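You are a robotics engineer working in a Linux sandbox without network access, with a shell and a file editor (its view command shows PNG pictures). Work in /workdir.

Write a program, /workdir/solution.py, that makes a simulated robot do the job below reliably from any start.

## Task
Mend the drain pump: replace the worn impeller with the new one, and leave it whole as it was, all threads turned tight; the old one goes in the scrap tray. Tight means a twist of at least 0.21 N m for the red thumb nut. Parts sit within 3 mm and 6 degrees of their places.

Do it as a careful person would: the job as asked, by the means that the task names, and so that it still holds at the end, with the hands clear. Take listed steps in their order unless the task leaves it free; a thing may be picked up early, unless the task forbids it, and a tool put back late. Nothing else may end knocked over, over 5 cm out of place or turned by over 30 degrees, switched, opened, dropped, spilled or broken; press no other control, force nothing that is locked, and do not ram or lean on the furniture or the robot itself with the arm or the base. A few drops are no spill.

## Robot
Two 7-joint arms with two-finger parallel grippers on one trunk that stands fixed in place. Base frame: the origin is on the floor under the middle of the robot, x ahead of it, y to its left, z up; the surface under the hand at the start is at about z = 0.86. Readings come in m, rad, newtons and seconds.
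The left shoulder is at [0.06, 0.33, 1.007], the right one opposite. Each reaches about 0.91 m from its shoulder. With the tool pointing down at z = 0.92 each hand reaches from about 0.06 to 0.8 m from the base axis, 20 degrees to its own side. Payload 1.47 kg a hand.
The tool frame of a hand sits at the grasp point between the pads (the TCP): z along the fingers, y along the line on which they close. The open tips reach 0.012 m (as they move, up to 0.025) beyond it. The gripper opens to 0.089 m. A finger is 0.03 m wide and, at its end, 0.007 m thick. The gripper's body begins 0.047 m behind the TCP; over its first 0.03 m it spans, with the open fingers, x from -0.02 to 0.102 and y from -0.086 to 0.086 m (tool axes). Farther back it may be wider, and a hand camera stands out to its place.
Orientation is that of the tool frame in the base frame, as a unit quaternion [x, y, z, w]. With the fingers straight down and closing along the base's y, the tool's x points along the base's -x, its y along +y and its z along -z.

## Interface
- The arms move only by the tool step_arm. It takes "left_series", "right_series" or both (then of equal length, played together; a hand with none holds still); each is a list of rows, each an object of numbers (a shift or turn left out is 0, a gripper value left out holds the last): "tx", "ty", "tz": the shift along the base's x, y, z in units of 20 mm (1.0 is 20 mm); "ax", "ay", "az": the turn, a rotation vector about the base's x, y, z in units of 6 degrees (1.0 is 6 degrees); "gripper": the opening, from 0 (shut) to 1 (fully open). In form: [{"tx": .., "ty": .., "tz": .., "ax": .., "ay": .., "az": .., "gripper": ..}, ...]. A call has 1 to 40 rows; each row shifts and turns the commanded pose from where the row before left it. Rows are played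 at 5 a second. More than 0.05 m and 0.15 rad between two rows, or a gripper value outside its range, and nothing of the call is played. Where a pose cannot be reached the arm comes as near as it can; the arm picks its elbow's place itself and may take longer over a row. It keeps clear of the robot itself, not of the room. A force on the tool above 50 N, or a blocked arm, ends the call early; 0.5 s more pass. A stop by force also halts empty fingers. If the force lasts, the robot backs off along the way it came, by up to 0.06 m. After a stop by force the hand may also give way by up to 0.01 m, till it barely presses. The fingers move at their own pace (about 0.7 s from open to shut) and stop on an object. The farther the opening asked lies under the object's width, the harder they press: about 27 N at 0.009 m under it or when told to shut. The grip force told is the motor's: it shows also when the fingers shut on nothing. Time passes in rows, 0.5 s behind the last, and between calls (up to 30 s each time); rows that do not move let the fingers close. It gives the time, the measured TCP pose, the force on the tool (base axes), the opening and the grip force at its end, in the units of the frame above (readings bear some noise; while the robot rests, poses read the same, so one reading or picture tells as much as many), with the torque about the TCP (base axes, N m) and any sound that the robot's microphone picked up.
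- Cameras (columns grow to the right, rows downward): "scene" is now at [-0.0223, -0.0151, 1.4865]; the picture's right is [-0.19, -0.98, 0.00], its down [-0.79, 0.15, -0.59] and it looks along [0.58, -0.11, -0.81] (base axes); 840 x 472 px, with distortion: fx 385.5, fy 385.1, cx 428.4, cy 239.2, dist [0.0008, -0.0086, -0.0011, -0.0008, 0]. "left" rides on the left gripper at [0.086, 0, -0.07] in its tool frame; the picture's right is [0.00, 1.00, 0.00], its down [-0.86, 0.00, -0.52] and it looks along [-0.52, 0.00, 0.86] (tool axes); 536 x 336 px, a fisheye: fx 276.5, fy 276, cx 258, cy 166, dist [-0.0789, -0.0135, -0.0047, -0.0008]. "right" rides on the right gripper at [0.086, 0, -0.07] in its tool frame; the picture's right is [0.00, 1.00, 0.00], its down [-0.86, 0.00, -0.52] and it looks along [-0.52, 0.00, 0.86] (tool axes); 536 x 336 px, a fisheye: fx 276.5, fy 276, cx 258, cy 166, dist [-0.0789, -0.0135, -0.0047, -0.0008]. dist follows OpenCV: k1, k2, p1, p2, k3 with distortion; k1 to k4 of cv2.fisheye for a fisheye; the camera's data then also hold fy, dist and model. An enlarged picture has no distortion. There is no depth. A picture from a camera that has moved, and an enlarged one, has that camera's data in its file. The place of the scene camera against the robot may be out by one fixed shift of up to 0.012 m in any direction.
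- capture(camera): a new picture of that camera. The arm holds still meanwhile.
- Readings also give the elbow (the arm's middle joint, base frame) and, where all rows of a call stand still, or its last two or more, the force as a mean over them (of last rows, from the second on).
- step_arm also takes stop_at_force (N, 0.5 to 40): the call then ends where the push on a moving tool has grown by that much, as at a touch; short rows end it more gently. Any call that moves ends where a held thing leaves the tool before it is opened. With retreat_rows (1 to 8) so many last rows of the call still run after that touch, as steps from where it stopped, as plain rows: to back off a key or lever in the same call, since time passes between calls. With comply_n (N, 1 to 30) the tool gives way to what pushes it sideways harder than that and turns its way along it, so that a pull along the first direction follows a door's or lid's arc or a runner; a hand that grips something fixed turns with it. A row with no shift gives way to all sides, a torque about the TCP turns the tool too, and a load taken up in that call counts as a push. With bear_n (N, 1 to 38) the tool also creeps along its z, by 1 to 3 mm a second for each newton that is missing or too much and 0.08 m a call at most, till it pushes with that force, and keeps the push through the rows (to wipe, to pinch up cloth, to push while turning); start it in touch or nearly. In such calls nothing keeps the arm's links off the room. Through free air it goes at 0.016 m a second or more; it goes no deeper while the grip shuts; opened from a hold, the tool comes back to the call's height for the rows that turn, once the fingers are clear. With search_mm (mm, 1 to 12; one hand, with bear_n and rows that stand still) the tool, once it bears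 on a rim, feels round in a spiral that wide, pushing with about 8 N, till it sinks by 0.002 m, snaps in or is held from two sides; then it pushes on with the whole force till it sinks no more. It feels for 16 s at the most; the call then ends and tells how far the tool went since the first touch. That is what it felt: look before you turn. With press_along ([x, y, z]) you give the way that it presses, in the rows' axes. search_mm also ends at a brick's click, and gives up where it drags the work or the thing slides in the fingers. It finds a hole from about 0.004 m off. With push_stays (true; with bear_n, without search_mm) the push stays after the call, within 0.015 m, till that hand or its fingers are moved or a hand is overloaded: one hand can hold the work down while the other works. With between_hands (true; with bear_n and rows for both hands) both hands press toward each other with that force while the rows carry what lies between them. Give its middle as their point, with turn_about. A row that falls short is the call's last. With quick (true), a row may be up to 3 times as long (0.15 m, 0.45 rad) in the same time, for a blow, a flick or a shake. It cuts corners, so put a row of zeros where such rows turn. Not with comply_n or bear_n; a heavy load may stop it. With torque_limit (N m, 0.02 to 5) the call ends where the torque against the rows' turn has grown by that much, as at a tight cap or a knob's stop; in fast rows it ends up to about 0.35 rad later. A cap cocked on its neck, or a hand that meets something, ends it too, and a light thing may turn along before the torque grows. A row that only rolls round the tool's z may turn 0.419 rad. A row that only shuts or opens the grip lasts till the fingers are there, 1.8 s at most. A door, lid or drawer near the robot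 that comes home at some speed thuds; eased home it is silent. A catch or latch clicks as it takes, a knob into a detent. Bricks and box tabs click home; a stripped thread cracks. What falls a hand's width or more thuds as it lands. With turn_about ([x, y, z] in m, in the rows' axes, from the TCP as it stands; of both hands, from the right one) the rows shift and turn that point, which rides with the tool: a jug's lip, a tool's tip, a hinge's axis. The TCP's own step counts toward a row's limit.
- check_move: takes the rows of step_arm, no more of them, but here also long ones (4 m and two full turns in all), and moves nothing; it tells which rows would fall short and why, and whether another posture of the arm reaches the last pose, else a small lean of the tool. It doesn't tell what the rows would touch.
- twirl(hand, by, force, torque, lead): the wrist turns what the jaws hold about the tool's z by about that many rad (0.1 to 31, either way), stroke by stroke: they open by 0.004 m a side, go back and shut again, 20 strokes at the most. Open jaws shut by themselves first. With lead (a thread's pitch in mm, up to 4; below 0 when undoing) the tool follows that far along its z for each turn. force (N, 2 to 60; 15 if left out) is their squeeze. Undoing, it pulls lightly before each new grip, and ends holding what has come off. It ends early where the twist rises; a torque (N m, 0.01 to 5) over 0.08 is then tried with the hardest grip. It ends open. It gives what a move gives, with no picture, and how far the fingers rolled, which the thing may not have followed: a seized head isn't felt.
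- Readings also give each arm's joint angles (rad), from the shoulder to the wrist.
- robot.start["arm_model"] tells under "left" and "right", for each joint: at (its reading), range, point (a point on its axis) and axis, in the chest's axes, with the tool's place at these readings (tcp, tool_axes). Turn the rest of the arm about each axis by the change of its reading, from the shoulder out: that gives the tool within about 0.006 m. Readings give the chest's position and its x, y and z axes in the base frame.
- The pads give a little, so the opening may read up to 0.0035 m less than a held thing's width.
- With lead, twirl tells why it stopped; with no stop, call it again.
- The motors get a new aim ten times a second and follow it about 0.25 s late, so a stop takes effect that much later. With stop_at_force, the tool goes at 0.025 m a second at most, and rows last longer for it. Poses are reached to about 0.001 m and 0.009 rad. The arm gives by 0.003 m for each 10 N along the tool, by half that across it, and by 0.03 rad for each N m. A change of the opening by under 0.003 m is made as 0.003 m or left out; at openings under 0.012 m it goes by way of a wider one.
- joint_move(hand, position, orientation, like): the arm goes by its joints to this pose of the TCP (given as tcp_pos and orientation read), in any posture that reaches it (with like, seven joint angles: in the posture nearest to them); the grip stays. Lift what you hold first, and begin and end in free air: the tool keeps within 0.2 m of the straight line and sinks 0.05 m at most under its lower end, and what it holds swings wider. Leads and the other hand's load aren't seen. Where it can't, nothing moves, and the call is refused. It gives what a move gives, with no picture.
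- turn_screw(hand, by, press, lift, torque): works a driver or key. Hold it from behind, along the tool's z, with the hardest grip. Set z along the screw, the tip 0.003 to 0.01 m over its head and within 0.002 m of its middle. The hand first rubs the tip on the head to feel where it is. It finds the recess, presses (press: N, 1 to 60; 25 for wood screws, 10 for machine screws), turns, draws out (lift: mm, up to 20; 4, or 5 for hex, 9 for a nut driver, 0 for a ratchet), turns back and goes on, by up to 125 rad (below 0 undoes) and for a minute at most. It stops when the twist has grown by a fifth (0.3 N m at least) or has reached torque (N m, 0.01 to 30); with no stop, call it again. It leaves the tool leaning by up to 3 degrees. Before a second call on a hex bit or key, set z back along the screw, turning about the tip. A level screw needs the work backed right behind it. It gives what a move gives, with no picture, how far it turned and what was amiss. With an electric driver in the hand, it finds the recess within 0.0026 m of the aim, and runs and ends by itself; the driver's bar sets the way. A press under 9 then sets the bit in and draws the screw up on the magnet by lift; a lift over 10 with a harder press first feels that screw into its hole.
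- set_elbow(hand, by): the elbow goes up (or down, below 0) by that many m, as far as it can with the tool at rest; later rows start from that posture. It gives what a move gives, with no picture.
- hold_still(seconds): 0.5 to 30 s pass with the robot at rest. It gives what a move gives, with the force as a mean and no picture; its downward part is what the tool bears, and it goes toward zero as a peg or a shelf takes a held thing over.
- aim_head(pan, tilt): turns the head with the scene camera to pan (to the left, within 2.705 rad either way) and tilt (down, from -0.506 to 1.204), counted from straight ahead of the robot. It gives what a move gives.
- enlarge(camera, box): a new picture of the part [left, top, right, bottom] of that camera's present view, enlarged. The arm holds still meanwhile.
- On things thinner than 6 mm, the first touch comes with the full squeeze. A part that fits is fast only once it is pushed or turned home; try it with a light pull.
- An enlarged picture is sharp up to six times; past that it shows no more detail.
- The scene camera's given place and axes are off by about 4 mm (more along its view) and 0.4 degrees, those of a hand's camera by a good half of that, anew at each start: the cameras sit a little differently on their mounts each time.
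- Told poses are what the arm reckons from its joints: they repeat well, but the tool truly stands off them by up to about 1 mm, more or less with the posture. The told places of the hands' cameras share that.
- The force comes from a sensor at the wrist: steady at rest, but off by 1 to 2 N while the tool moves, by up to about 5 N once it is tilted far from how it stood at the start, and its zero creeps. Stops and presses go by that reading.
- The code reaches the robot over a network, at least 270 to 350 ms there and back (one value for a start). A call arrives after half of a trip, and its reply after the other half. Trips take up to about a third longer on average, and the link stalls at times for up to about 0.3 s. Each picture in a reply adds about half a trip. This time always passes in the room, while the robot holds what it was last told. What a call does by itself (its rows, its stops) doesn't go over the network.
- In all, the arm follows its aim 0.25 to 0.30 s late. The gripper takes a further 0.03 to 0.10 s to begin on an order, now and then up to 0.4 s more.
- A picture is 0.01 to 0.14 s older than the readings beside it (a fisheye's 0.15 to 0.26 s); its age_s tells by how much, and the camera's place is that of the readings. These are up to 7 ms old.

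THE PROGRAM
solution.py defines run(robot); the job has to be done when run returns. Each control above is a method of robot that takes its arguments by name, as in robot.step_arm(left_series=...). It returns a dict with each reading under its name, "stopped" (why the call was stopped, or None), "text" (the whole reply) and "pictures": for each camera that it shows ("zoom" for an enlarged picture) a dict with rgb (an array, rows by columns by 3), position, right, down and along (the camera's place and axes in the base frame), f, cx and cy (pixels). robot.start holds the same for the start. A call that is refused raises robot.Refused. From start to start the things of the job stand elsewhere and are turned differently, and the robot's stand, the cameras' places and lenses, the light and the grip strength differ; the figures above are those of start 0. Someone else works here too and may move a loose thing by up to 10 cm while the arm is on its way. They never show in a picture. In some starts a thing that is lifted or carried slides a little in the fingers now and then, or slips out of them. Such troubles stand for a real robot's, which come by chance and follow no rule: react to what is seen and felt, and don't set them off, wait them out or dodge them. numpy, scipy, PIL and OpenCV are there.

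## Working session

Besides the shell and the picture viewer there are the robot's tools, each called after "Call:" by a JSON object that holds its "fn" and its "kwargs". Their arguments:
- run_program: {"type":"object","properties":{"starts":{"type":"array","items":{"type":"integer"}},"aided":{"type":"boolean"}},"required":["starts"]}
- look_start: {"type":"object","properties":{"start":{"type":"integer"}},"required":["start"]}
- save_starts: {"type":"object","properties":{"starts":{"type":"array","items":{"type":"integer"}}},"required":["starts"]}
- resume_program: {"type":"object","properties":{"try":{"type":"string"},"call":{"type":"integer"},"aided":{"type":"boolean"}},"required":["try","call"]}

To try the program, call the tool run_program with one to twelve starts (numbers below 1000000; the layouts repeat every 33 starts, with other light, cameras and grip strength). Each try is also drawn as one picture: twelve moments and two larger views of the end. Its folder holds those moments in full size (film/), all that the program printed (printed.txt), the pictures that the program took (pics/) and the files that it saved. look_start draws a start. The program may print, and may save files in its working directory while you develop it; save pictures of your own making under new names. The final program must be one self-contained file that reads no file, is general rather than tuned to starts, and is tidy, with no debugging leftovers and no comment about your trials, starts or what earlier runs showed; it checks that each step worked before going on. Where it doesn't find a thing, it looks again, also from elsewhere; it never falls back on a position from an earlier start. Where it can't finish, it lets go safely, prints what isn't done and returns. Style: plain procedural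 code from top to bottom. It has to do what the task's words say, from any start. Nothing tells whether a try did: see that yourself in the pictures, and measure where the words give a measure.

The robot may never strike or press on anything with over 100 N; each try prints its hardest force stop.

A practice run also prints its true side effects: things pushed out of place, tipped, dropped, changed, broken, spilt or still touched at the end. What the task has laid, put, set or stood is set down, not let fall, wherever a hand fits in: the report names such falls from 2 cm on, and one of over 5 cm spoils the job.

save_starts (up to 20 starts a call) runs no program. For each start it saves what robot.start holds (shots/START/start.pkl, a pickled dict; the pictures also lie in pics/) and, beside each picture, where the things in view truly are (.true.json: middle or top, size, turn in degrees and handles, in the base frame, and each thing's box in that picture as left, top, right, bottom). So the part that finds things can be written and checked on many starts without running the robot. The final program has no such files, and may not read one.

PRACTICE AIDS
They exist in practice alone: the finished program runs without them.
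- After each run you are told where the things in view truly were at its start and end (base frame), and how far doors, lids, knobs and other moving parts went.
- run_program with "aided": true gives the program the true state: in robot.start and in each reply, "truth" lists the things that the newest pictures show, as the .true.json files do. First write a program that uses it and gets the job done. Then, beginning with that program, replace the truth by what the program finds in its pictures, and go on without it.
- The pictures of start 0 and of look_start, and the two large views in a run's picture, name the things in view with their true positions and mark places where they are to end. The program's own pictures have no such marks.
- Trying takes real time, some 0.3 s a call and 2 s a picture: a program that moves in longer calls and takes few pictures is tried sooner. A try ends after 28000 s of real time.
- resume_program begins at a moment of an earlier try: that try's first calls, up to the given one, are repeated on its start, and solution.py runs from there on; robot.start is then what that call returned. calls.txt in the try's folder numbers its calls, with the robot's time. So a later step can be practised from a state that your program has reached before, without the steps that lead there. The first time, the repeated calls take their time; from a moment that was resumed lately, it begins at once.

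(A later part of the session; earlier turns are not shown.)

```bash
cd /workdir; cat dev/p8_job.py
```

```text
# ---------------------------------------------------------------- taking and placing

def grasp_pose(job, hand, name):
    """Where the tool takes hold of a part, in the pump or outside it."""
    part = PARTS[name]
    at = seat_of(job, name, job['fitted'][name]) if name in job['fitted'] else job['at'][name]
    pads = apply(at, [0, 0, part['hold'] - 0.018])
    xy, z = pads[:2], pads[2] + 0.018 + 0.02 * max(0.0, tilt_of(at) - 0.03)
    if not reaches(hand, xy, z + 0.03):
        raise RuntimeError(f'the {name} is out of reach')
    if tilt_of(at) > 0.1:
        prefer = bearing(hand, xy) + wrap(math.atan2(at[1, 2], at[0, 2]) - bearing(hand, xy), math.pi)
    elif name in job['fitted'] or name == 'cover':
        prefer = yaw_of(at) + part['side']
    else:
        prefer = yaw_of(at) + job['sides'].get(name, bearing(hand, xy) - yaw_of(at))
    return pointing_down(xy, z, choose_yaw(job, hand, xy, z, part['opening'], prefer))


def reach_down(job, hand, pose, opening):
    """Lowers open fingers round a part, feeling the last of the way."""
    travel(job, hand, lifted(pose, 0.024), opening=opening)
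    if move(job, hand, pose, stride=0.005, stop_at_force=6):
        if tool_pose(job, hand)[2, 3] > pose[2, 3] + 0.0025:
            raise RuntimeError('the fingers met something on their way down')
        pose = lifted(pose, 0.002)
    settle(job, hand, pose)


def close_on(job, hand, name, at):
    play(job, hand, [fingers_to(PARTS[name]['width'] - 0.011), row()])
    if not holds(job, hand, name):
        raise RuntimeError(f'the fingers missed the {name}')
    job['held'] = dict(hand=hand, name=name, grip=np.linalg.inv(tool_pose(job, hand)) @ at)
    job['at'][name] = at
    job['sides'][name] = yaw_of(tool_pose(job, hand)) - yaw_of(at)


def release(job, hand, name):
    play(job, hand, [fingers_to(PARTS[name]['opening']), row()])
    job['held'] = None
    go(job, hand, lifted(job['aim'][hand], 0.03), stride=0.015)


def pick_up(job, hand, name):
    """Takes a part from the worktop, the dish or the tray."""
    opening = PARTS[name]['opening']
    find(job, hand, name, lambda: over(grasp_pose(job, hand, name), TRAVEL), opening)
    find(job, hand, name, lambda: lifted(grasp_pose(job, hand, name), 0.045), opening)
    reach_down(job, hand, grasp_pose(job, hand, name), opening)
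    close_on(job, hand, name, job['at'][name])
    go(job, hand, lifted(job['aim'][hand], 0.02), stride=0.01)


def placing_pose(job, foot, yaw):
    """The tool's pose, at about this yaw, that stands the held part on the frame foot as upright as it can."""
    grip = job['held']['grip']
    pose = turned_to(foot, yaw_of(pointing_down([0, 0], 0, yaw) @ grip)) @ np.linalg.inv(grip)
    excess = np.cross(pose[:3, 2], [0, 0, -1]) * (1 - LEAN / max(tilt_of(pose), LEAN))
    return frame(foot[:3, 3], excess) @ frame(-foot[:3, 3]) @ pose


def setting_pose(job, xy, floor):
    """A pose of the tool with room for standing the held part at xy."""
    hand, part = job['held']['hand'], PARTS[job['held']['name']]
    return pointing_down(xy, floor + part['hold'], choose_yaw(job, hand, xy, floor + part['hold'], part['opening'], bearing(hand, xy)))


def set_down(job, xy, floor):
    """Stands the held part on the worktop or in the tray."""
    hand, name = job['held']['hand'], job['held']['name']
    pose = setting_pose(job, xy, floor)
    travel(job, hand, lifted(pose, 0.04))
    measure_hold(job)
    pose = placing_pose(job, upright(xy, floor), yaw_of(pose))
    touched = (move(job, hand, lifted(pose, 0.006), stride=0.005, stop_at_force=4)
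               or move(job, hand, lifted(pose, -0.008), stride=0.001, stop_at_force=3))
    check_hold(job)
    at = held_at(job)
    log('set down', name, np.round(at[:3, 3], 4))  #D
    if not touched or at[2, 3] > floor + 0.008 + PARTS[name]['radius'] * tilt_of(at):
        job['bare'] = np.minimum(job['bare'], distances_from(cells_within(xy, 0.01)))
        raise RuntimeError(f'the {name} does not come to stand there')
    job['at'][name] = upright(at[:2, 3], floor, yaw_of(at))
    release(job, hand, name)


def put_aside(job):
    """Stands the held part on a bare spot of the worktop."""
    hand, name = job['held']['hand'], job['held']['name']
    for _ in range(3):
        xy = choose_spot(job, name)
        travel(job, hand, over(setting_pose(job, xy, TABLE), carry_height(name)))
        if is_bare(job, hand, xy, footprint(name)):
            return set_down(job, xy, TABLE)
    raise RuntimeError(f'there is no bare place for the {name}')


def fetch(job, hand, name):
    """Gets a part into this hand: by way of the worktop, if only the other one has it or reaches it."""
    if not job['held']:
        pick_up(job, hand_for(job, name, hand), name)
    if job['held']['hand'] != hand:
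        put_aside(job)
        pick_up(job, hand, name)


def take_out(job, name):
    """Lifts the cover, the strainer or an impeller out of the pump."""
    if inspect(job, name) is None:
        lose(job, name, seat_of(job, name))
        return recover(job, name)
    pose = grasp_pose(job, 'right', name)
    go(job, 'right', over(pose, TRAVEL - 0.015))
    reach_down(job, 'right', pose, PARTS[name]['opening'])
    close_on(job, 'right', name, seat_of(job, name, job['fitted'][name]))
    draw_out(job, 'right', name)


def draw_out(job, hand, name):
    """Lifts the held part clear of the pump, unless the pump comes along with it."""
    pose = job['aim'][hand]
    stopped = move(job, hand, lifted(pose, PARTS[name]['entry'] + 0.004), stride=0.003, stop_at_force=7)
    check_hold(job)
    if stopped:
        move(job, hand, pose, stride=0.002, stop_at_force=5)
        release(job, hand, name)
        if name not in job['fitted']:
            lose(job, name, job['at'][name])
        raise RuntimeError(f'the {name} does not come out')
    job['fitted'].pop(name, None)
    go(job, hand, over(pose, max(carry_height(name), job['aim'][hand][2, 3])), stride=0.015)


def seating_pose(job, name):
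    """The tool's pose that puts the held part on its seat."""
    part, seat = PARTS[name], seat_of(job, name)
    xy, z = seat[:2, 3], seat[2, 3] + part['hold']
    side = yaw_of(pointing_down(xy, z, 0) @ job['held']['grip'])
    if name in NUTS:
        yaw = np.mean(free_arc(job, name))
    elif name == 'cover':
        yaw = yaw_of(seat) - side
    else:
        yaws = yaw_of(seat) - side + np.arange(0, 2 * math.pi, part['period'] or 2 * math.pi)
        prefer = min(yaws, key=lambda option: abs(wrap(option - yaw_of(seat) - part['side'])))
        yaw = choose_yaw(job, 'right', xy, z, part['opening'], prefer, part['period'])
    return placing_pose(job, seat, yaw)


def rub_in(job, push):
    """Circles the held part under a push, so that a lip that has caught drops in."""
    path = [min(0.0016, 0.0003 * k) * heading(k * math.pi / 4) for k in range(19)] + [np.zeros(2)]
    play(job, 'right', [row([*(b - a), 0]) for a, b in zip(path, path[1:])], bear_n=push)


def lower_into_pump(job, name, rest):
    """Lowers the held part until it rests at that height over its seat; if it catches, it feels its way or is aimed anew."""
    hand, part = 'right', PARTS[name]
    for attempt in range(5):
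        find(job, hand, 'pump', lambda: over(seating_pose(job, name), carry_height(name), back=0.03))
        measure_hold(job)
        if tilt_of(job['held']['grip']) > LEAN:
            put_aside(job)
            raise RuntimeError(f'the {name} has turned in the fingers')
        pose = seating_pose(job, name)
        above, goal = lifted(pose, part['entry'] + 0.003), pose[2, 3] + rest + SEATED + 0.0004 * attempt
        touched = move(job, hand, lifted(pose, carry_height(name) - pose[2, 3]), above, stride=0.005, stop_at_force=5)
        check_hold(job)
        if not touched:
            settle(job, hand, above, 0.0004)
            touched = move(job, hand, lifted(job['aim'][hand], rest - part['entry'] - 0.009), stride=0.002, stop_at_force=4)
            check_hold(job)
        log('lowered', name, attempt, round((tool_pose(job, hand)[2, 3] - pose[2, 3]) * 1000, 1))  #D
        if touched and goal < tool_pose(job, hand)[2, 3] < above[2, 3]:
            play(job, hand, [row()] * 3, bear_n=8 if name in NUTS else 11, search_mm=4)
            check_hold(job)
            log('searched', name, attempt, round((tool_pose(job, hand)[2, 3] - pose[2, 3]) * 1000, 1))  #D
        if touched and name not in NUTS and tool_pose(job, hand)[2, 3] < pose[2, 3] + 0.012:
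            rub_in(job, 8 + 2 * attempt)
            check_hold(job)
            log('rubbed', name, attempt, round((tool_pose(job, hand)[2, 3] - pose[2, 3]) * 1000, 1))  #D
        if touched and tool_pose(job, hand)[2, 3] < goal:
            return
        go(job, hand, lifted(job['aim'][hand], max(0.005, above[2, 3] - job['aim'][hand][2, 3])), stride=0.005)
    raise RuntimeError(f'the {name} does not go into its place')


def put_in(job, name):
    """Seats the new impeller, the strainer or the cover in the pump."""
    if job['fitted'].get(name, 0) > SEATED:
        take_out(job, name)
    if name not in job['fitted']:
        fetch(job, 'right', name)
        lower_into_pump(job, name, 0.0)
        job['fitted'][name] = 0.0
        release(job, 'right', name)
    height = inspect(job, name)
    if height is None or height > SEATED:
        job['fitted'][name] = height or 2 * SEATED
        raise RuntimeError(f'the {name} does not sit in its place')


# ---------------------------------------------------------------- the thumb nuts

def roll_rows(angle, pace, lead=0.0):
    """Rows that roll a hand about the vertical and rise by a lead for each turn."""
    count = max(1, math.ceil(abs(angle) / pace))
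    return [row([0, 0, lead * angle / count / (2 * math.pi)], [0, 0, angle / count])] * count


def nut_pose(job, name, yaw):
    """The tool round a nut on its stud, with the fingertips clear of the cover."""
    seat = seat_of(job, name, max(job['fitted'][name], 0.0015))
    return pointing_down(seat[:2, 3], seat[2, 3] + PARTS[name]['hold'], yaw)


def reach_nut(job, name, end):
    """Brings the open fingers round a nut at one end of their free arc, and returns that arc."""
    inspect(job, name)
    arc = free_arc(job, name)
    go(job, 'right', over(nut_pose(job, name, arc[end]), TRAVEL - 0.015))
    reach_down(job, 'right', nut_pose(job, name, arc[end]), PARTS[name]['opening'])
    return arc


def take_new_hold(job, name, arc, end):
    """Opens the fingers round a nut and rolls them to one end of the arc; if they were off its axis, after a new look."""
    if np.linalg.norm(force(job, 'right')[:2]) > 5.5:
        release(job, 'right', name)
        return reach_nut(job, name, end)
    aim, pose = job['aim']['right'], nut_pose(job, name, arc[end])
    straight = nut_pose(job, name, yaw_of(aim))
    play(job, 'right', [fingers_to(PARTS[name]['opening'])] + rows_between('right', aim, straight, 0.01)
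         + roll_rows(twist('right', pose) - twist('right', straight), 0.41))
    allow_for_sag(job, 'right')
    settle(job, 'right', pose, 0.0008)
    return arc


def stroke(job, name, rows):
    """Grips a nut as hard as the fingers can, plays the rows and counts the turn."""
    start = twist('right', tool_pose(job, 'right'))
    play(job, 'right', [fingers_to(PARTS[name]['width'] - 0.016), row()] + rows)
    if not holds(job, 'right', name):
        raise RuntimeError(f'the fingers missed the {name}')
    turns = (twist('right', tool_pose(job, 'right')) - start) / (2 * math.pi)
    job['fitted'][name] = min(max(job['fitted'][name] + PITCH * turns, 0.0), THREAD)


def comes_free(job):
    """Whether the gripped nut follows two light pulls."""
    start = tool_pose(job, 'right')[2, 3]
    for _ in range(2):
        if force(job, 'right')[2] < -2.2:
            return False
        play(job, 'right', [row([0, 0, 0.0012]), row()])
    return force(job, 'right')[2] > -2.2 and tool_pose(job, 'right')[2, 3] > start + 0.001


def unscrew(job, name):
    """Turns a nut off its stud and lifts it away."""
    arc = reach_nut(job, name, 0)
    for _ in range(math.ceil(11 * 2 * math.pi / (arc[1] - arc[0]))):
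        stroke(job, name, roll_rows(arc[1] - arc[0], 0.41, PITCH))
        if job['fitted'][name] > THREAD - 0.1 * PITCH and comes_free(job):
            pose = tool_pose(job, 'right')
            close_on(job, 'right', name, upright(pose[:2, 3], pose[2, 3] - PARTS[name]['hold']))
            return draw_out(job, 'right', name)
        arc = take_new_hold(job, name, arc, 0)
    raise RuntimeError(f'the {name} does not come off')


def screw_on(job, name):
    """Puts a nut on its stud and turns it nearly home: were it to bear on its own, it would tip the cover."""
    if name in job['fitted']:
        arc = reach_nut(job, name, 1)
    else:
        fetch(job, 'right', name)
        lower_into_pump(job, name, THREAD)
        job['fitted'][name], job['held'] = THREAD, None
        arc = take_new_hold(job, name, free_arc(job, name), 1)
    for _ in range(math.ceil(9 * 2 * math.pi / (arc[1] - arc[0]))):
        to_go = 2 * math.pi * max(0.0, job['fitted'][name] - SLACK) / PITCH
        stroke(job, name, roll_rows(-min(to_go, arc[1] - arc[0]), 0.41, PITCH))
        if to_go < arc[1] - arc[0] + 0.2:
            break
        arc = take_new_hold(job, name, arc, 1)
    release(job, 'right', name)
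    height = inspect(job, name)
    if height is None or height > SEATED:
        raise RuntimeError(f'the {name} has not gone down its stud')


def wring(job, name):
    """Turns a nut in short steps till it bears well over the twist asked. Returns the most that it bore."""
    arc, borne = reach_nut(job, name, 1), 0.0
    for _ in range(8):
        zero = job['now']['right_ft_torque'][2]
        stroke(job, name, [])
        for _ in range(round(min(1.6, arc[1] - arc[0]) / 0.11)):
            play(job, 'right', roll_rows(-0.11, 0.04))
            borne = max(borne, job['now']['right_ft_torque'][2] - zero)
            if borne > 1.6 * TIGHT:
                break
        log('wring', name, round(borne, 2))  #D
        if borne > 1.25 * TIGHT:
            break
        arc = take_new_hold(job, name, arc, 1)
    release(job, 'right', name)
    return borne


def tighten(job):
    """Tightens the nuts in turn, twice over, as each changes the load on the other."""
    for _ in range(2):
        twists = {name: wring(job, name) for name in reversed(NUTS)}
    for name in NUTS:
        height = inspect(job, name)
        if twists[name] < TIGHT or height is None or height > SEATED:
            raise RuntimeError(f'the {name} is not tight on the cover')
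        if height < -SEATED:
            print(f'Not done: the {name} is tight, but upside down.')
    print('The nuts bear', ' and '.join(f'{twists[name]:.2f}' for name in NUTS), 'N m.')


# ---------------------------------------------------------------- the job

def prepare(job):
    """Clears the head's view, finds the things and measures the right hand's camera."""
    for hand, sense in (('left', -1), ('right', 1)):
        rise = max(0.0, HIGH + 0.02 - job['aim'][hand][2, 3])
        inward = sense * math.copysign(0.14, job['now'][hand + '_joint angles'][6])
        play(job, hand, [row([0, 0, rise / 3], [0, 0, inward])] * 3)
        stand_aside(job, hand)
    view = survey(job)
    seen_at = job['at']['pump']
    calibrate(job)
    shift = (job['at']['pump'] - seen_at)[:3, 3] * [1, 1, 0]
    if np.linalg.norm(shift) > 0.04:
        raise RuntimeError('the pump has been moved')
    job['scene shift'] = job['scene shift'] + shift
    for name in ('tray', 'new impeller'):
        job['at'][name] = frame(shift) @ job['at'][name]
    map_worktop(job, dict(view, pose=frame(shift) @ view['pose']))
    look_behind_pump(job)


def remove(job, name):
    """Takes a part out of the pump and stands it on the worktop."""
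    if name not in job['fitted']:
        fetch(job, 'right', name)
    elif name in NUTS:
        unscrew(job, name)
    else:
        take_out(job, name)
    put_aside(job)


def scrap_worn(job):
    """Takes the worn impeller out and stands it in the tray."""
    name, hand = 'worn impeller', hand_for(job, 'tray')

    def viewpoint():
        return over(job['at']['tray'], TRAVEL, bearing(hand, job['at']['tray'][:2, 3]), 0.03)

    if name in job['fitted']:
        take_out(job, name)
    fetch(job, hand, name)
    find(job, hand, 'tray', viewpoint)
    set_down(job, job['at']['tray'][:2, 3], TABLE + 0.004)
    find(job, hand, 'tray', viewpoint)
    find(job, hand, name, viewpoint)
    if np.linalg.norm((job['at'][name] - job['at']['tray'])[:2, 3]) > 0.02:
        raise RuntimeError(f'the {name} is not in the tray')


def recover(job, name):
    """Finds a part that slipped out of the fingers, on the pump or beside it, and takes it again."""
    part, middle, pump = PARTS[name], job['at'][name][:2, 3], job['at']['pump'][:2, 3]
    heights = seat_of(job, name)[2, 3] + np.arange(0.003, part['entry'] + 0.012, 0.008)
    hand = 'right'
    if np.linalg.norm(middle - pump) > 0.13 or not find_fallen(job, hand, name, pump, 0.07 if name in NUTS else 0.03, heights):
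        hand = hand_for(job, name)
        if not find_fallen(job, hand, name, middle, 0.1, [TABLE + 0.004]):
            hunt(job, hand, name)
            return job['lost'].discard(name)
    offset = (np.linalg.inv(seat_of(job, name)) @ job['at'][name])[:3, 3]
    if name in NUTS and np.linalg.norm(offset[:2]) < 0.004 and offset[2] < THREAD + 0.004:  # it has dropped onto its thread
        job['fitted'][name] = THREAD
        return job['lost'].discard(name)
    pose = grasp_pose(job, hand, name)
    go(job, hand, over(pose, max(TRAVEL, pose[2, 3] + 0.04)))
    reach_down(job, hand, pose, part['opening'])
    close_on(job, hand, name, job['at'][name])
    job['lost'].discard(name)
    draw_out(job, hand, name)


def back_off(job):
    """After a hitch: lifts the working hand straight up, opened unless it carries a part."""
    hand = job['working']
    if hand:
        job['aim'][hand] = tool_pose(job, hand)
        if not job['held']:
            play(job, hand, [fingers_to(0.04), row()])
        move(job, hand, lifted(job['aim'][hand], max(0.0, TRAVEL - job['aim'][hand][2, 3])), stride=0.015, stop_at_force=12)


def attempt(job, title, step, *arguments):
    """Runs a step, and after a hitch runs it again from the state that it left. Returns whether it got done."""
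    for _ in range(8):
        try:
            for name in list(job['lost']):
                recover(job, name)
            step(job, *arguments)
            return True
        except (RuntimeError, job['robot'].Refused) as trouble:
            print(f'{title}: {trouble}')
            debug_trouble(job, title, trouble)  #D
            back_off(job)
    return False


def withdraw(job):
    """Leaves the hands empty and clear of the work."""
    if job['held']:
        put_aside(job)
    if job['working']:
        stand_aside(job, job['working'])


def let_go(job):
    """Lowers what a hand still holds, lets it go if it comes to stand on something, and withdraws."""
    if job['held']:
        hand, name = job['held']['hand'], job['held']['name']
        if move(job, hand, over(job['aim'][hand], TABLE + PARTS[name]['hold'] - 0.01), stride=0.005, stop_at_force=3):
            release(job, hand, name)
    withdraw(job)


def new_job(robot):
    job = dict(robot=robot, now=robot.start, head=robot.start['head pan, tilt'], aim={}, camera={}, at={}, sides={}, lost=set(),
               held=None, working=None, fitted=dict.fromkeys(('worn impeller', 'strainer', 'cover') + NUTS, 0.0))
    job['scene shift'] = np.zeros(3)
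    for hand in SHOULDER:
        job['aim'][hand] = tool_pose(job, hand)
        lens = make_view(robot.start['pictures'][hand])
        job['camera'][hand] = dict(lens=lens, mount=np.linalg.inv(job['aim'][hand]) @ lens['told'], error=np.zeros(6))
    return job


def run(robot):
    steps = [('find the things', prepare)]
    steps += [(f'take off the {name}', remove, name) for name in NUTS + ('cover', 'strainer')]
    steps += [('put the worn impeller in the tray', scrap_worn), ('fit the new impeller', put_in, 'new impeller')]
    steps += [(f'put back the {name}', put_in, name) for name in ('strainer', 'cover')]
    steps += [(f'screw on the {name}', screw_on, name) for name in NUTS] + [('tighten the nuts', tighten)]
    robot, job = debug_begin(robot)  #D
    if job is None:  #D
        job = new_job(robot)  #D
    #F job = new_job(robot)
    for number, step in enumerate(steps):
        if debug_step(job, number, step[0]): continue  #D
        if not attempt(job, *step):
            print('Not done:', '; '.join(title for title, *_ in steps[number:]))
            break
    job['lost'].clear()
    if not attempt(job, 'clear the hands', withdraw):
        attempt(job, 'let go', let_go)
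    debug_end(job)  #D
```

```bash
cd /workdir; cat dev/debug.py dev/build.py dev/rec.py dev/sm.py; cat tmp/x3.py; ls tmp | head -100; ls runs | tail -30
```

```text
import pickle, os, time, traceback, copy
DBG = dict(n=0, calls=0, truth=[], rec=[])
def log(*a):
    with open('log.txt', 'a') as f: print(*a, file=f)
class Proxy:
    def __init__(s, r): s.r = r; s.Refused = r.Refused; s.start = r.start
    def __getattr__(s, k):
        def call(**kw):
            DBG['calls'] += 1
            out = getattr(s.r, k)(**kw)
            if out.get('pictures'): DBG['truth'] = out.get('truth', [])
            DBG['time'] = out.get('time', DBG.get('time'))
            return out
        return call
def debug_begin(robot):
    p = Proxy(robot); DBG['t0'] = time.time()
    if STATE:
        st = pickle.loads(STATE); job = st['job']; job['robot'] = p; DBG['from'] = st['step']; DBG['calls'] = st['calls']
        for c in job['camera'].values(): c['lens']['rgb'] = np.zeros((336, 536, 3), np.uint8)
        return p, job
    return p, None
def debug_step(job, number, title):
    if number < DBG.get('from', 0) or number > STOP_AFTER: return True
    log(f"===== step {number} {title} calls={DBG['calls']} t={DBG.get('time')} wall={time.time() - DBG['t0']:.0f}")
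    j = {k: v for k, v in job.items() if k not in ('robot', 'view', 'survey')}
    j['now'] = {k: v for k, v in job['now'].items() if k not in ('pictures', 'truth', 'text', 'arm_model')}
    j['camera'] = {h: dict(c, lens={k: v for k, v in c['lens'].items() if k not in ('rgb', 'soft')}) for h, c in job['camera'].items()}
    for k in ('bare', 'tall', 'clutter'):
        if k in j: j[k] = j[k].astype(np.float16)
    pickle.dump(dict(job=j, step=number, calls=DBG['calls']), open(f'state{number}.pkl', 'wb'))
def debug_trouble(job, title, trouble):
    DBG['troubles'] = DBG.get('troubles', 0) + 1
    log('!!!!! TROUBLE', title, trouble, [f'{f.name}:{f.lineno}' for f in traceback.extract_tb(trouble.__traceback__)][1:])
def debug_end(job):
    log(f"===== end calls={DBG['calls']} t={DBG.get('time')} wall={time.time() - DBG['t0']:.0f}")
def trace(job, hand, n, options):
    r = job['now']; T = tool_pose(job, hand)
    log(f"  [{DBG['calls']}] t={r['time']:.0f} {hand[0]} n={n} p={np.round(T[:3,3]*1000,1).tolist()} yaw={math.degrees(yaw_of(T)):.1f} e={np.round((T[:3,3]-job['aim'][hand][:3,3])*1000,1).tolist()} F={r[hand+'_contact_force']} T={r[hand+'_ft_torque']} g={r[hand+'_finger_gap']*1000:.1f} {options or ''} {(r['stopped'] or '')[:60]}")
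TRUE = {'pump': 'drain pump motor', 'cover': 'pump cover', 'first nut': 'red thumb nut', 'second nut': 'red thumb nut', 'strainer': 'lint strainer', 'tray': 'scrap tray'}
def record(job, tag, name, view, shape, pose, share):
    DBG['n'] += 1; txt = ''
    part = PARTS[name]
    c = apply(pose, [0, -0.0105 * (name == 'cover'), part['height'] / 2])
    ts = [t for t in DBG['truth'] if t['name'] == TRUE.get(name, name)]
    t = min(ts, key=lambda t: np.linalg.norm(t['centre'] - c), default=None)
    if t: txt = f"err={np.round((c - t['centre']) * 1000, 1).tolist()} dyaw={math.degrees(wrap(yaw_of(pose) - math.radians(t['yaw']), part['period'] or 6.283)):.1f} truetilt={t.get('tilt')}"
    log(f"  <{DBG['n']}> {tag} {name} share={share:.2f} at={np.round(pose[:3,3]*1000,1).tolist()} yaw={math.degrees(yaw_of(pose)):.1f} tilt={math.degrees(tilt_of(pose)):.1f} {txt}")
    v = {k: x for k, x in view.items() if k not in ('rgb', 'soft')}
    jpg = cv2.imencode('.jpg', view['rgb'][..., ::-1], [cv2.IMWRITE_JPEG_QUALITY, 97])[1]
    with open('rec.pkl', 'ab') as f:
        pickle.dump(dict(n=DBG['n'], tag=tag, name=name, view=v, jpg=jpg, shape=shape, pose=pose, share=share, truth=DBG['truth'], fitted=dict(job['fitted']), held=job['held']), f)
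"""build.py [final] [stop=N] [state=path]"""
import sys, re, glob, pickle, zlib, base64
args = dict(a.split('=') if '=' in a else (a, 1) for a in sys.argv[1:])
src = ''.join(open(f).read() for f in sorted(glob.glob('/workdir/dev/p[0-9]_*.py')))
lines = src.split('\n')
if 'final' in args:
    lines = [l.replace('#F ', '') for l in lines if not l.endswith('#D')]
    out = '\n'.join(lines)
else:
    out = '\n'.join(l for l in lines if not l.strip().startswith('#F ')) + open('/workdir/dev/debug.py').read()
    out += f"\nSTOP_AFTER = {args.get('stop', 99)}\nSTATE = None\n"
    if 'state' in args:
        raw = open(args['state'], 'rb').read()
        print('resume at call', pickle.loads(raw)['calls'])
        out += f"import zlib, base64\nSTATE = zlib.decompress(base64.b64decode({base64.b64encode(zlib.compress(raw))!r}))\n"
    if 'extra' in args:
        out += open(args['extra']).read()
open('/workdir/solution.py', 'w').write(out)
compile(out, 'solution.py', 'exec'); print(len(out.split('\n')), 'lines')
from vt import *
import pickle
def records(d):
    out=[]
    with open(f'/workdir/runs/{d}/rec.pkl','rb') as f:
        while True:
            try: r=pickle.load(f)
            except EOFError: break
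            v=dict(r['view']); v['rgb']=cv2.imdecode(r['jpg'],1)[...,::-1].copy()
            v['soft']=cv2.GaussianBlur(np.sqrt(v['rgb'].astype(np.float32)+12),(0,0),.8); r['view']=v; r['run']=d; out.append(r)
    return out
if __name__=='__main__':
    # rec.py cols scale run:n,n,n ... (n with r = raw)
    ims=[]; k=float(sys.argv[2])
    for a in sys.argv[3:]:
        d,ns=a.split(':'); R={r['n']:r for r in records(d)}
        for n in ns.split(','):
            r=R[int(n.rstrip('r'))]
            if n.endswith('r'):
                im=cv2.resize(r['view']['rgb'][...,::-1],None,fx=k,fy=k,interpolation=cv2.INTER_CUBIC); N=int(536*k); c=np.zeros((N,N,3),np.uint8); c[:im.shape[0],:im.shape[1]]=im[:N,:N]; ims.append(c)
            else: ims.append(draw(r['view'],r['shape'],r['pose'],k,f"{d} {n} {r['tag']} {r['name']} {r['share']:.2f}"))
    mont(ims,int(sys.argv[1]))
"""sm.py run-prefix : short summary of each try"""
import sys, glob, re
for d in sorted(glob.glob(f'/workdir/runs/{sys.argv[1]}*')):
    try: L = open(d + '/log.txt').read().split('\n')
    except FileNotFoundError: continue
    out = []; low = {}
    for l in L:
        if l.startswith('====='):
            m = re.search(r'step (\d+)', l); out.append(f"|{m.group(1) if m else 'end ' + l.split('t=')[1]}")
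        elif l.startswith('!!!!!'): out.append('\n   !' + l[14:].split(' [')[0] + ' @' + l.split(' [')[1].split(',')[-1].strip(" ']") + '\n')
        elif l.startswith('lowered'): out.append('L' + l.split()[-1])
        elif l.startswith('searched'): out.append('s' + l.split()[-1])
        elif l.startswith('DROP'): out.append(l)
        elif l.startswith('rubbed'): out.append('r' + l.split()[-1])
        elif l.startswith('height'):
            if abs(float(l.split()[-1])) > 1: out.append('h' + l.split()[-1])
        elif l.startswith('wring'):
            out.append('w' + l.split()[-1])
        elif l.startswith('spots'):
            if float(l.split()[1]) < .015: out.append('m' + l.split()[1])
        elif l.startswith('bare'):
            a = l.split()
            if float(a[1]) < float(a[3]): out.append('B' + a[1])
        elif '> slid' in l: out.append('SLID<' + re.search(r'<(\d+)>', l).group(1) + '>')
        elif 'share=' in l:
            s = float(re.search(r'share=([\d.]+)', l).group(1))
            if s < 0.62 or 'fallen' in l: out.append(f"{l.split()[1]}<{re.search(r'<([0-9]+)>', l).group(1)}>{s}")
    print(d.split('/')[-1], ' '.join(out))

# induced drops (practice only)
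_play, _close_on = play, close_on
DROPS = dict(arm=None, done=set(), rng=None)
def close_on(job, hand, name, at):
    _close_on(job, hand, name, at)
    if DROPS['rng'] is None:
        DROPS['rng'] = np.random.default_rng(int(job['robot'].start['pictures']['scene']['rgb'].astype(np.int64).sum()))
    key = (name, name in job['fitted'])
    DROPS['arm'] = None
    if key not in DROPS['done'] and name not in job['lost']:
        DROPS['done'].add(key)
        if DROPS['rng'].random() < 0.4:
            DROPS['arm'] = (tool_pose(job, hand)[2, 3], DROPS['rng'].uniform(0.015, 0.07), key)
def play(job, hand, rows, **options):
    if DROPS['arm'] and job['held'] and job['held']['hand'] == hand:
        z0, h, key = DROPS['arm']
        z = job['aim'][hand][2, 3] + np.cumsum([0.02 * r['tz'] for r in rows])
        if (z > z0 + h).any():
            k = int((z > z0 + h).argmax()) + 1
            w = PARTS[key[0]]['width']
            DROPS['arm'] = None
            log(f"DROP[{key[0]},{'pump' if key[1] else 'table'},{(z[k - 1] - z0) * 1000:.0f}]")
            rows = rows[:k] + [row(), row(), fingers_to(w + 0.012), row(), fingers_to(w - 0.011)] + rows[k:]
    return _play(job, hand, rows, **options)
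a.png
b.png
c.png
cal4.npy
el.py
ex.py
fit.pkl
fronts.pkl
geo.py
imp.py
mont.py
n.png
o1
o2
scenes.pkl
summ.py
summ2.py
surveys.pkl
t1.py
t2.py
t3.py
t4.py
t5.py
t6.py
t7.py
t8.py
t9.py
w1.py
w2.py
w3.py
w4.py
w5.py
w6.py
x1.py
x2.py
x3.py
031_start212
031_start216
031_start218
031_start221
031_start223
031_start225
032_start216
032_start221
032_start232
032_start246
032_start247
032_start248
032_start252
032_start253
032_start257
032_start259
032_start260
032_start263
038_start252
038_start267
038_start269
038_start271
038_start273
038_start275
038_start277
038_start283
038_start284
038_start288
038_start294
038_start295
```

```bash
cd /workdir; ls runs/038_start284; cat runs/038_start284/printed.txt | tail -30; tail -50 runs/038_start284/log.txt | cut -c1-260
```

```text
calls.txt
film.png
log.txt
printed.txt
rec.pkl
solution.py
state0.pkl
state1.pkl
state2.pkl
state3.pkl
state4.pkl
state5.pkl
state6.pkl
state7.pkl
state8.pkl
state9.pkl
screw on the first nut: the first nut slipped out of the fingers
screw on the first nut: the first nut is not where it seems to be
screw on the first nut: the first nut is not where it seems to be
screw on the first nut: the first nut is not where it seems to be
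screw on the first nut: the first nut is not where it seems to be
screw on the first nut: the first nut is not where it seems to be
screw on the first nut: the first nut is not where it seems to be
screw on the first nut: the first nut is not where it seems to be
Not done: screw on the first nut; screw on the second nut; tighten the nuts
  [784] t=1884 r n=14 p=[270.9, 32.8, 1199.3] yaw=59.7 e=[0.9, -0.2, -0.7] F=[0.3, -1.2, -0.4] T=[0.15, 0.05, 0.01] g=38.4  
  [785] t=1886 r n=7 p=[510.1, 32.6, 1088.4] yaw=104.5 e=[0.7, -0.4, -1.6] F=[0.1, -0.6, -0.9] T=[0.09, 0.01, 0.0] g=38.4  
  <250> glance first nut share=0.46 at=[510.1, 33.0, 859.8] yaw=-51.6 tilt=0.0 err=[-7.9, 1.0, -6.2] dyaw=4.4 truetilt=90
  [787] t=1889 r n=8 p=[485.1, 14.8, 1140.7] yaw=39.0 e=[-1.0, 0.6, 0.7] F=[0.2, -0.6, -0.5] T=[0.09, 0.06, 0.01] g=38.4  
  <251> scan first nut share=0.49 at=[521.4, 33.3, 859.4] yaw=-51.6 tilt=0.0 err=[3.4, 1.3, -6.6] dyaw=4.4 truetilt=90
  [789] t=1894 r n=14 p=[520.3, 7.4, 1140.1] yaw=153.8 e=[-0.4, 0.3, 0.1] F=[0.1, -0.3, -0.3] T=[0.05, 0.04, 0.01] g=38.4  
  <252> scan first nut share=0.46 at=[511.3, 34.0, 858.8] yaw=-51.6 tilt=0.0 err=[-6.7, 2.0, -7.2] dyaw=4.4 truetilt=90
  [791] t=1901 r n=28 p=[486.9, 49.5, 1140.2] yaw=-75.8 e=[0.5, -0.0, 0.2] F=[0.0, -0.6, -0.6] T=[0.08, 0.02, 0.0] g=38.4  
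  <253> scan first nut share=0.50 at=[512.4, 33.8, 858.9] yaw=-51.6 tilt=0.0 err=[-5.6, 1.8, -7.1] dyaw=4.4 truetilt=90
  [793] t=1906 r n=21 p=[453.0, 74.2, 1140.2] yaw=96.2 e=[-1.1, -0.7, 0.2] F=[0.2, -0.6, -0.3] T=[0.08, 0.04, 0.0] g=38.4  
  <254> scan first nut share=0.68 at=[522.1, 34.4, 861.9] yaw=-51.6 tilt=0.0 err=[4.1, 2.4, -4.1] dyaw=4.4 truetilt=90
  [795] t=1911 r n=14 p=[538.9, -30.4, 1140.7] yaw=-18.5 e=[0.2, -0.5, 0.7] F=[0.0, -0.2, -0.9] T=[0.02, 0.01, 0.0] g=38.4  
  <255> scan first nut share=0.55 at=[524.2, 32.6, 860.8] yaw=-51.6 tilt=0.0 err=[6.2, 0.6, -5.2] dyaw=4.4 truetilt=90
  [797] t=1915 r n=10 p=[270.3, -30.0, 1199.7] yaw=55.2 e=[0.3, 0.2, -0.3] F=[0.0, -0.2, -0.4] T=[0.03, 0.03, 0.0] g=38.4  
  [798] t=1919 r n=13 p=[280.4, -521.2, 1250.4] yaw=-41.1 e=[0.4, -1.2, 0.4] F=[0.2, -0.1, 0.1] T=[0.02, 0.04, 0.0] g=38.4  
  <256> scan first nut share=0.61 at=[524.6, 33.0, 859.1] yaw=-51.6 tilt=0.0 err=[6.6, 1.0, -6.9] dyaw=4.4 truetilt=90
  [800] t=1924 r n=14 p=[270.2, 34.2, 1200.0] yaw=59.9 e=[0.2, -0.2, 0.0] F=[-0.2, -0.5, -0.5] T=[0.07, 0.0, 0.0] g=38.4  
  [801] t=1926 r n=7 p=[522.9, 33.7, 1090.0] yaw=114.9 e=[0.8, -0.7, -0.0] F=[0.0, -0.3, -0.2] T=[0.04, 0.0, 0.0] g=38.4  
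  <257> glance first nut share=0.46 at=[522.6, 33.9, 859.9] yaw=-51.6 tilt=0.0 err=[4.6, 1.9, -6.1] dyaw=4.4 truetilt=90
  [803] t=1930 r n=10 p=[498.2, 16.3, 1139.7] yaw=38.4 e=[-0.4, 0.5, -0.3] F=[0.0, -0.5, -0.4] T=[0.07, 0.01, 0.0] g=38.4  
  <258> scan first nut share=0.66 at=[521.5, 34.5, 862.5] yaw=-51.6 tilt=0.0 err=[3.5, 2.5, -3.5] dyaw=4.4 truetilt=90
  [805] t=1934 r n=14 p=[518.4, -3.3, 1140.3] yaw=153.0 e=[1.0, 0.8, 0.3] F=[-0.2, -0.7, -0.3] T=[0.1, 0.01, 0.0] g=38.4  
  <259> scan first nut share=0.51 at=[451.0, 66.2, 860.2] yaw=-51.6 tilt=0.0 err=[-67.0, 34.2, -5.8] dyaw=4.4 truetilt=90
  [807] t=1941 r n=28 p=[485.2, 38.0, 1139.8] yaw=-76.9 e=[1.6, -0.8, -0.2] F=[0.3, -0.6, -0.5] T=[0.08, 0.06, 0.0] g=38.4  
  <260> scan first nut share=0.51 at=[518.4, 31.7, 861.2] yaw=-51.6 tilt=0.0 err=[0.4, -0.3, -4.8] dyaw=4.4 truetilt=90
  [809] t=1947 r n=21 p=[468.4, 76.1, 1140.5] yaw=95.6 e=[1.1, -0.7, 0.5] F=[0.0, -0.6, -0.5] T=[0.08, 0.02, 0.0] g=38.4  
  <261> scan first nut share=0.51 at=[521.4, 34.2, 860.2] yaw=-51.6 tilt=0.0 err=[3.4, 2.2, -5.8] dyaw=4.4 truetilt=90
  [811] t=1952 r n=14 p=[550.1, -28.7, 1139.7] yaw=-19.3 e=[-0.5, 0.2, -0.3] F=[0.0, -0.6, -0.6] T=[0.08, 0.01, 0.0] g=38.4  
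  <262> scan first nut share=0.57 at=[522.3, 35.6, 861.4] yaw=-51.6 tilt=0.0 err=[4.3, 3.6, -4.6] dyaw=4.4 truetilt=90
  [813] t=1955 r n=10 p=[270.2, -29.0, 1200.0] yaw=55.0 e=[0.2, -0.2, 0.0] F=[0.4, -0.7, -0.6] T=[0.09, 0.07, 0.0] g=38.4  
  [814] t=1959 r n=13 p=[280.5, -520.6, 1250.3] yaw=-40.9 e=[0.5, -0.6, 0.3] F=[0.0, 0.0, 0.4] T=[0.02, 0.01, 0.0] g=38.4  
  <263> scan first nut share=0.59 at=[524.3, 32.6, 859.3] yaw=-51.6 tilt=0.0 err=[6.3, 0.6, -6.7] dyaw=4.4 truetilt=90
  [816] t=1964 r n=14 p=[271.0, 33.4, 1199.0] yaw=60.3 e=[1.0, -1.1, -1.0] F=[0.0, -0.2, -0.4] T=[0.03, 0.01, 0.0] g=38.4  
  [817] t=1966 r n=7 p=[521.4, 34.3, 1089.9] yaw=114.7 e=[-0.1, -0.2, -0.1] F=[-0.1, -0.3, -0.5] T=[0.06, 0.01, 0.0] g=38.4  
  <264> glance first nut share=0.46 at=[509.9, 33.5, 859.8] yaw=-51.6 tilt=0.0 err=[-8.1, 1.5, -6.2] dyaw=4.4 truetilt=90
  [819] t=1970 r n=10 p=[497.3, 16.4, 1139.9] yaw=38.1 e=[-0.6, 0.5, -0.1] F=[-0.1, -0.6, -0.5] T=[0.09, 0.01, 0.0] g=38.4  
  <265> scan first nut share=0.50 at=[521.1, 33.8, 859.3] yaw=-51.6 tilt=0.0 err=[3.1, 1.8, -6.7] dyaw=4.4 truetilt=90
  [821] t=1974 r n=14 p=[517.0, -3.5, 1139.6] yaw=153.2 e=[0.2, 0.4, -0.4] F=[-0.2, -0.3, -0.3] T=[0.04, -0.02, 0.0] g=38.4  
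  <266> scan first nut share=0.45 at=[521.0, 33.0, 859.3] yaw=-51.6 tilt=0.0 err=[3.0, 1.0, -6.7] dyaw=4.4 truetilt=90
  [823] t=1982 r n=28 p=[483.3, 38.1, 1140.2] yaw=-76.5 e=[0.3, -0.8, 0.2] F=[0.1, -0.6, -0.5] T=[0.08, 0.03, 0.0] g=38.4  
  <267> scan first nut share=0.47 at=[512.8, 140.1, 859.7] yaw=-51.6 tilt=0.0 err=[-5.2, 108.1, -6.3] dyaw=4.4 truetilt=90
  [825] t=1988 r n=21 p=[466.2, 76.6, 1140.2] yaw=95.8 e=[-0.4, -0.4, 0.2] F=[-0.3, -0.6, -0.5] T=[0.08, -0.03, 0.0] g=38.4  
  <268> scan first nut share=0.52 at=[521.6, 34.2, 861.4] yaw=-51.6 tilt=0.0 err=[3.6, 2.2, -4.6] dyaw=4.4 truetilt=90
  [827] t=1992 r n=14 p=[550.5, -28.5, 1140.1] yaw=-19.1 e=[0.5, 0.2, 0.1] F=[-0.3, -0.5, -0.4] T=[0.07, -0.02, 0.0] g=38.4  
  <269> scan first nut share=0.56 at=[522.7, 35.1, 862.3] yaw=-51.6 tilt=0.0 err=[4.7, 3.1, -3.7] dyaw=4.4 truetilt=90
  [829] t=1996 r n=10 p=[270.2, -29.0, 1200.9] yaw=55.0 e=[0.2, -0.4, 0.9] F=[-0.4, -0.4, -0.5] T=[0.07, -0.03, 0.0] g=38.4  
  [830] t=2000 r n=13 p=[280.4, -518.7, 1249.3] yaw=-40.6 e=[0.4, 1.3, -0.7] F=[-0.3, -0.7, -0.7] T=[0.09, -0.03, 0.0] g=38.4  
  <270> scan first nut share=0.58 at=[521.4, 33.2, 859.6] yaw=-51.6 tilt=0.0 err=[3.4, 1.2, -6.4] dyaw=4.4 truetilt=90
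!!!!! TROUBLE screw on the first nut the first nut is not where it seems to be ['screw_on:1403', 'fetch:1226', 'pick_up:1172', 'find:1043']
===== end calls=831 t=1999.9 wall=2338
```

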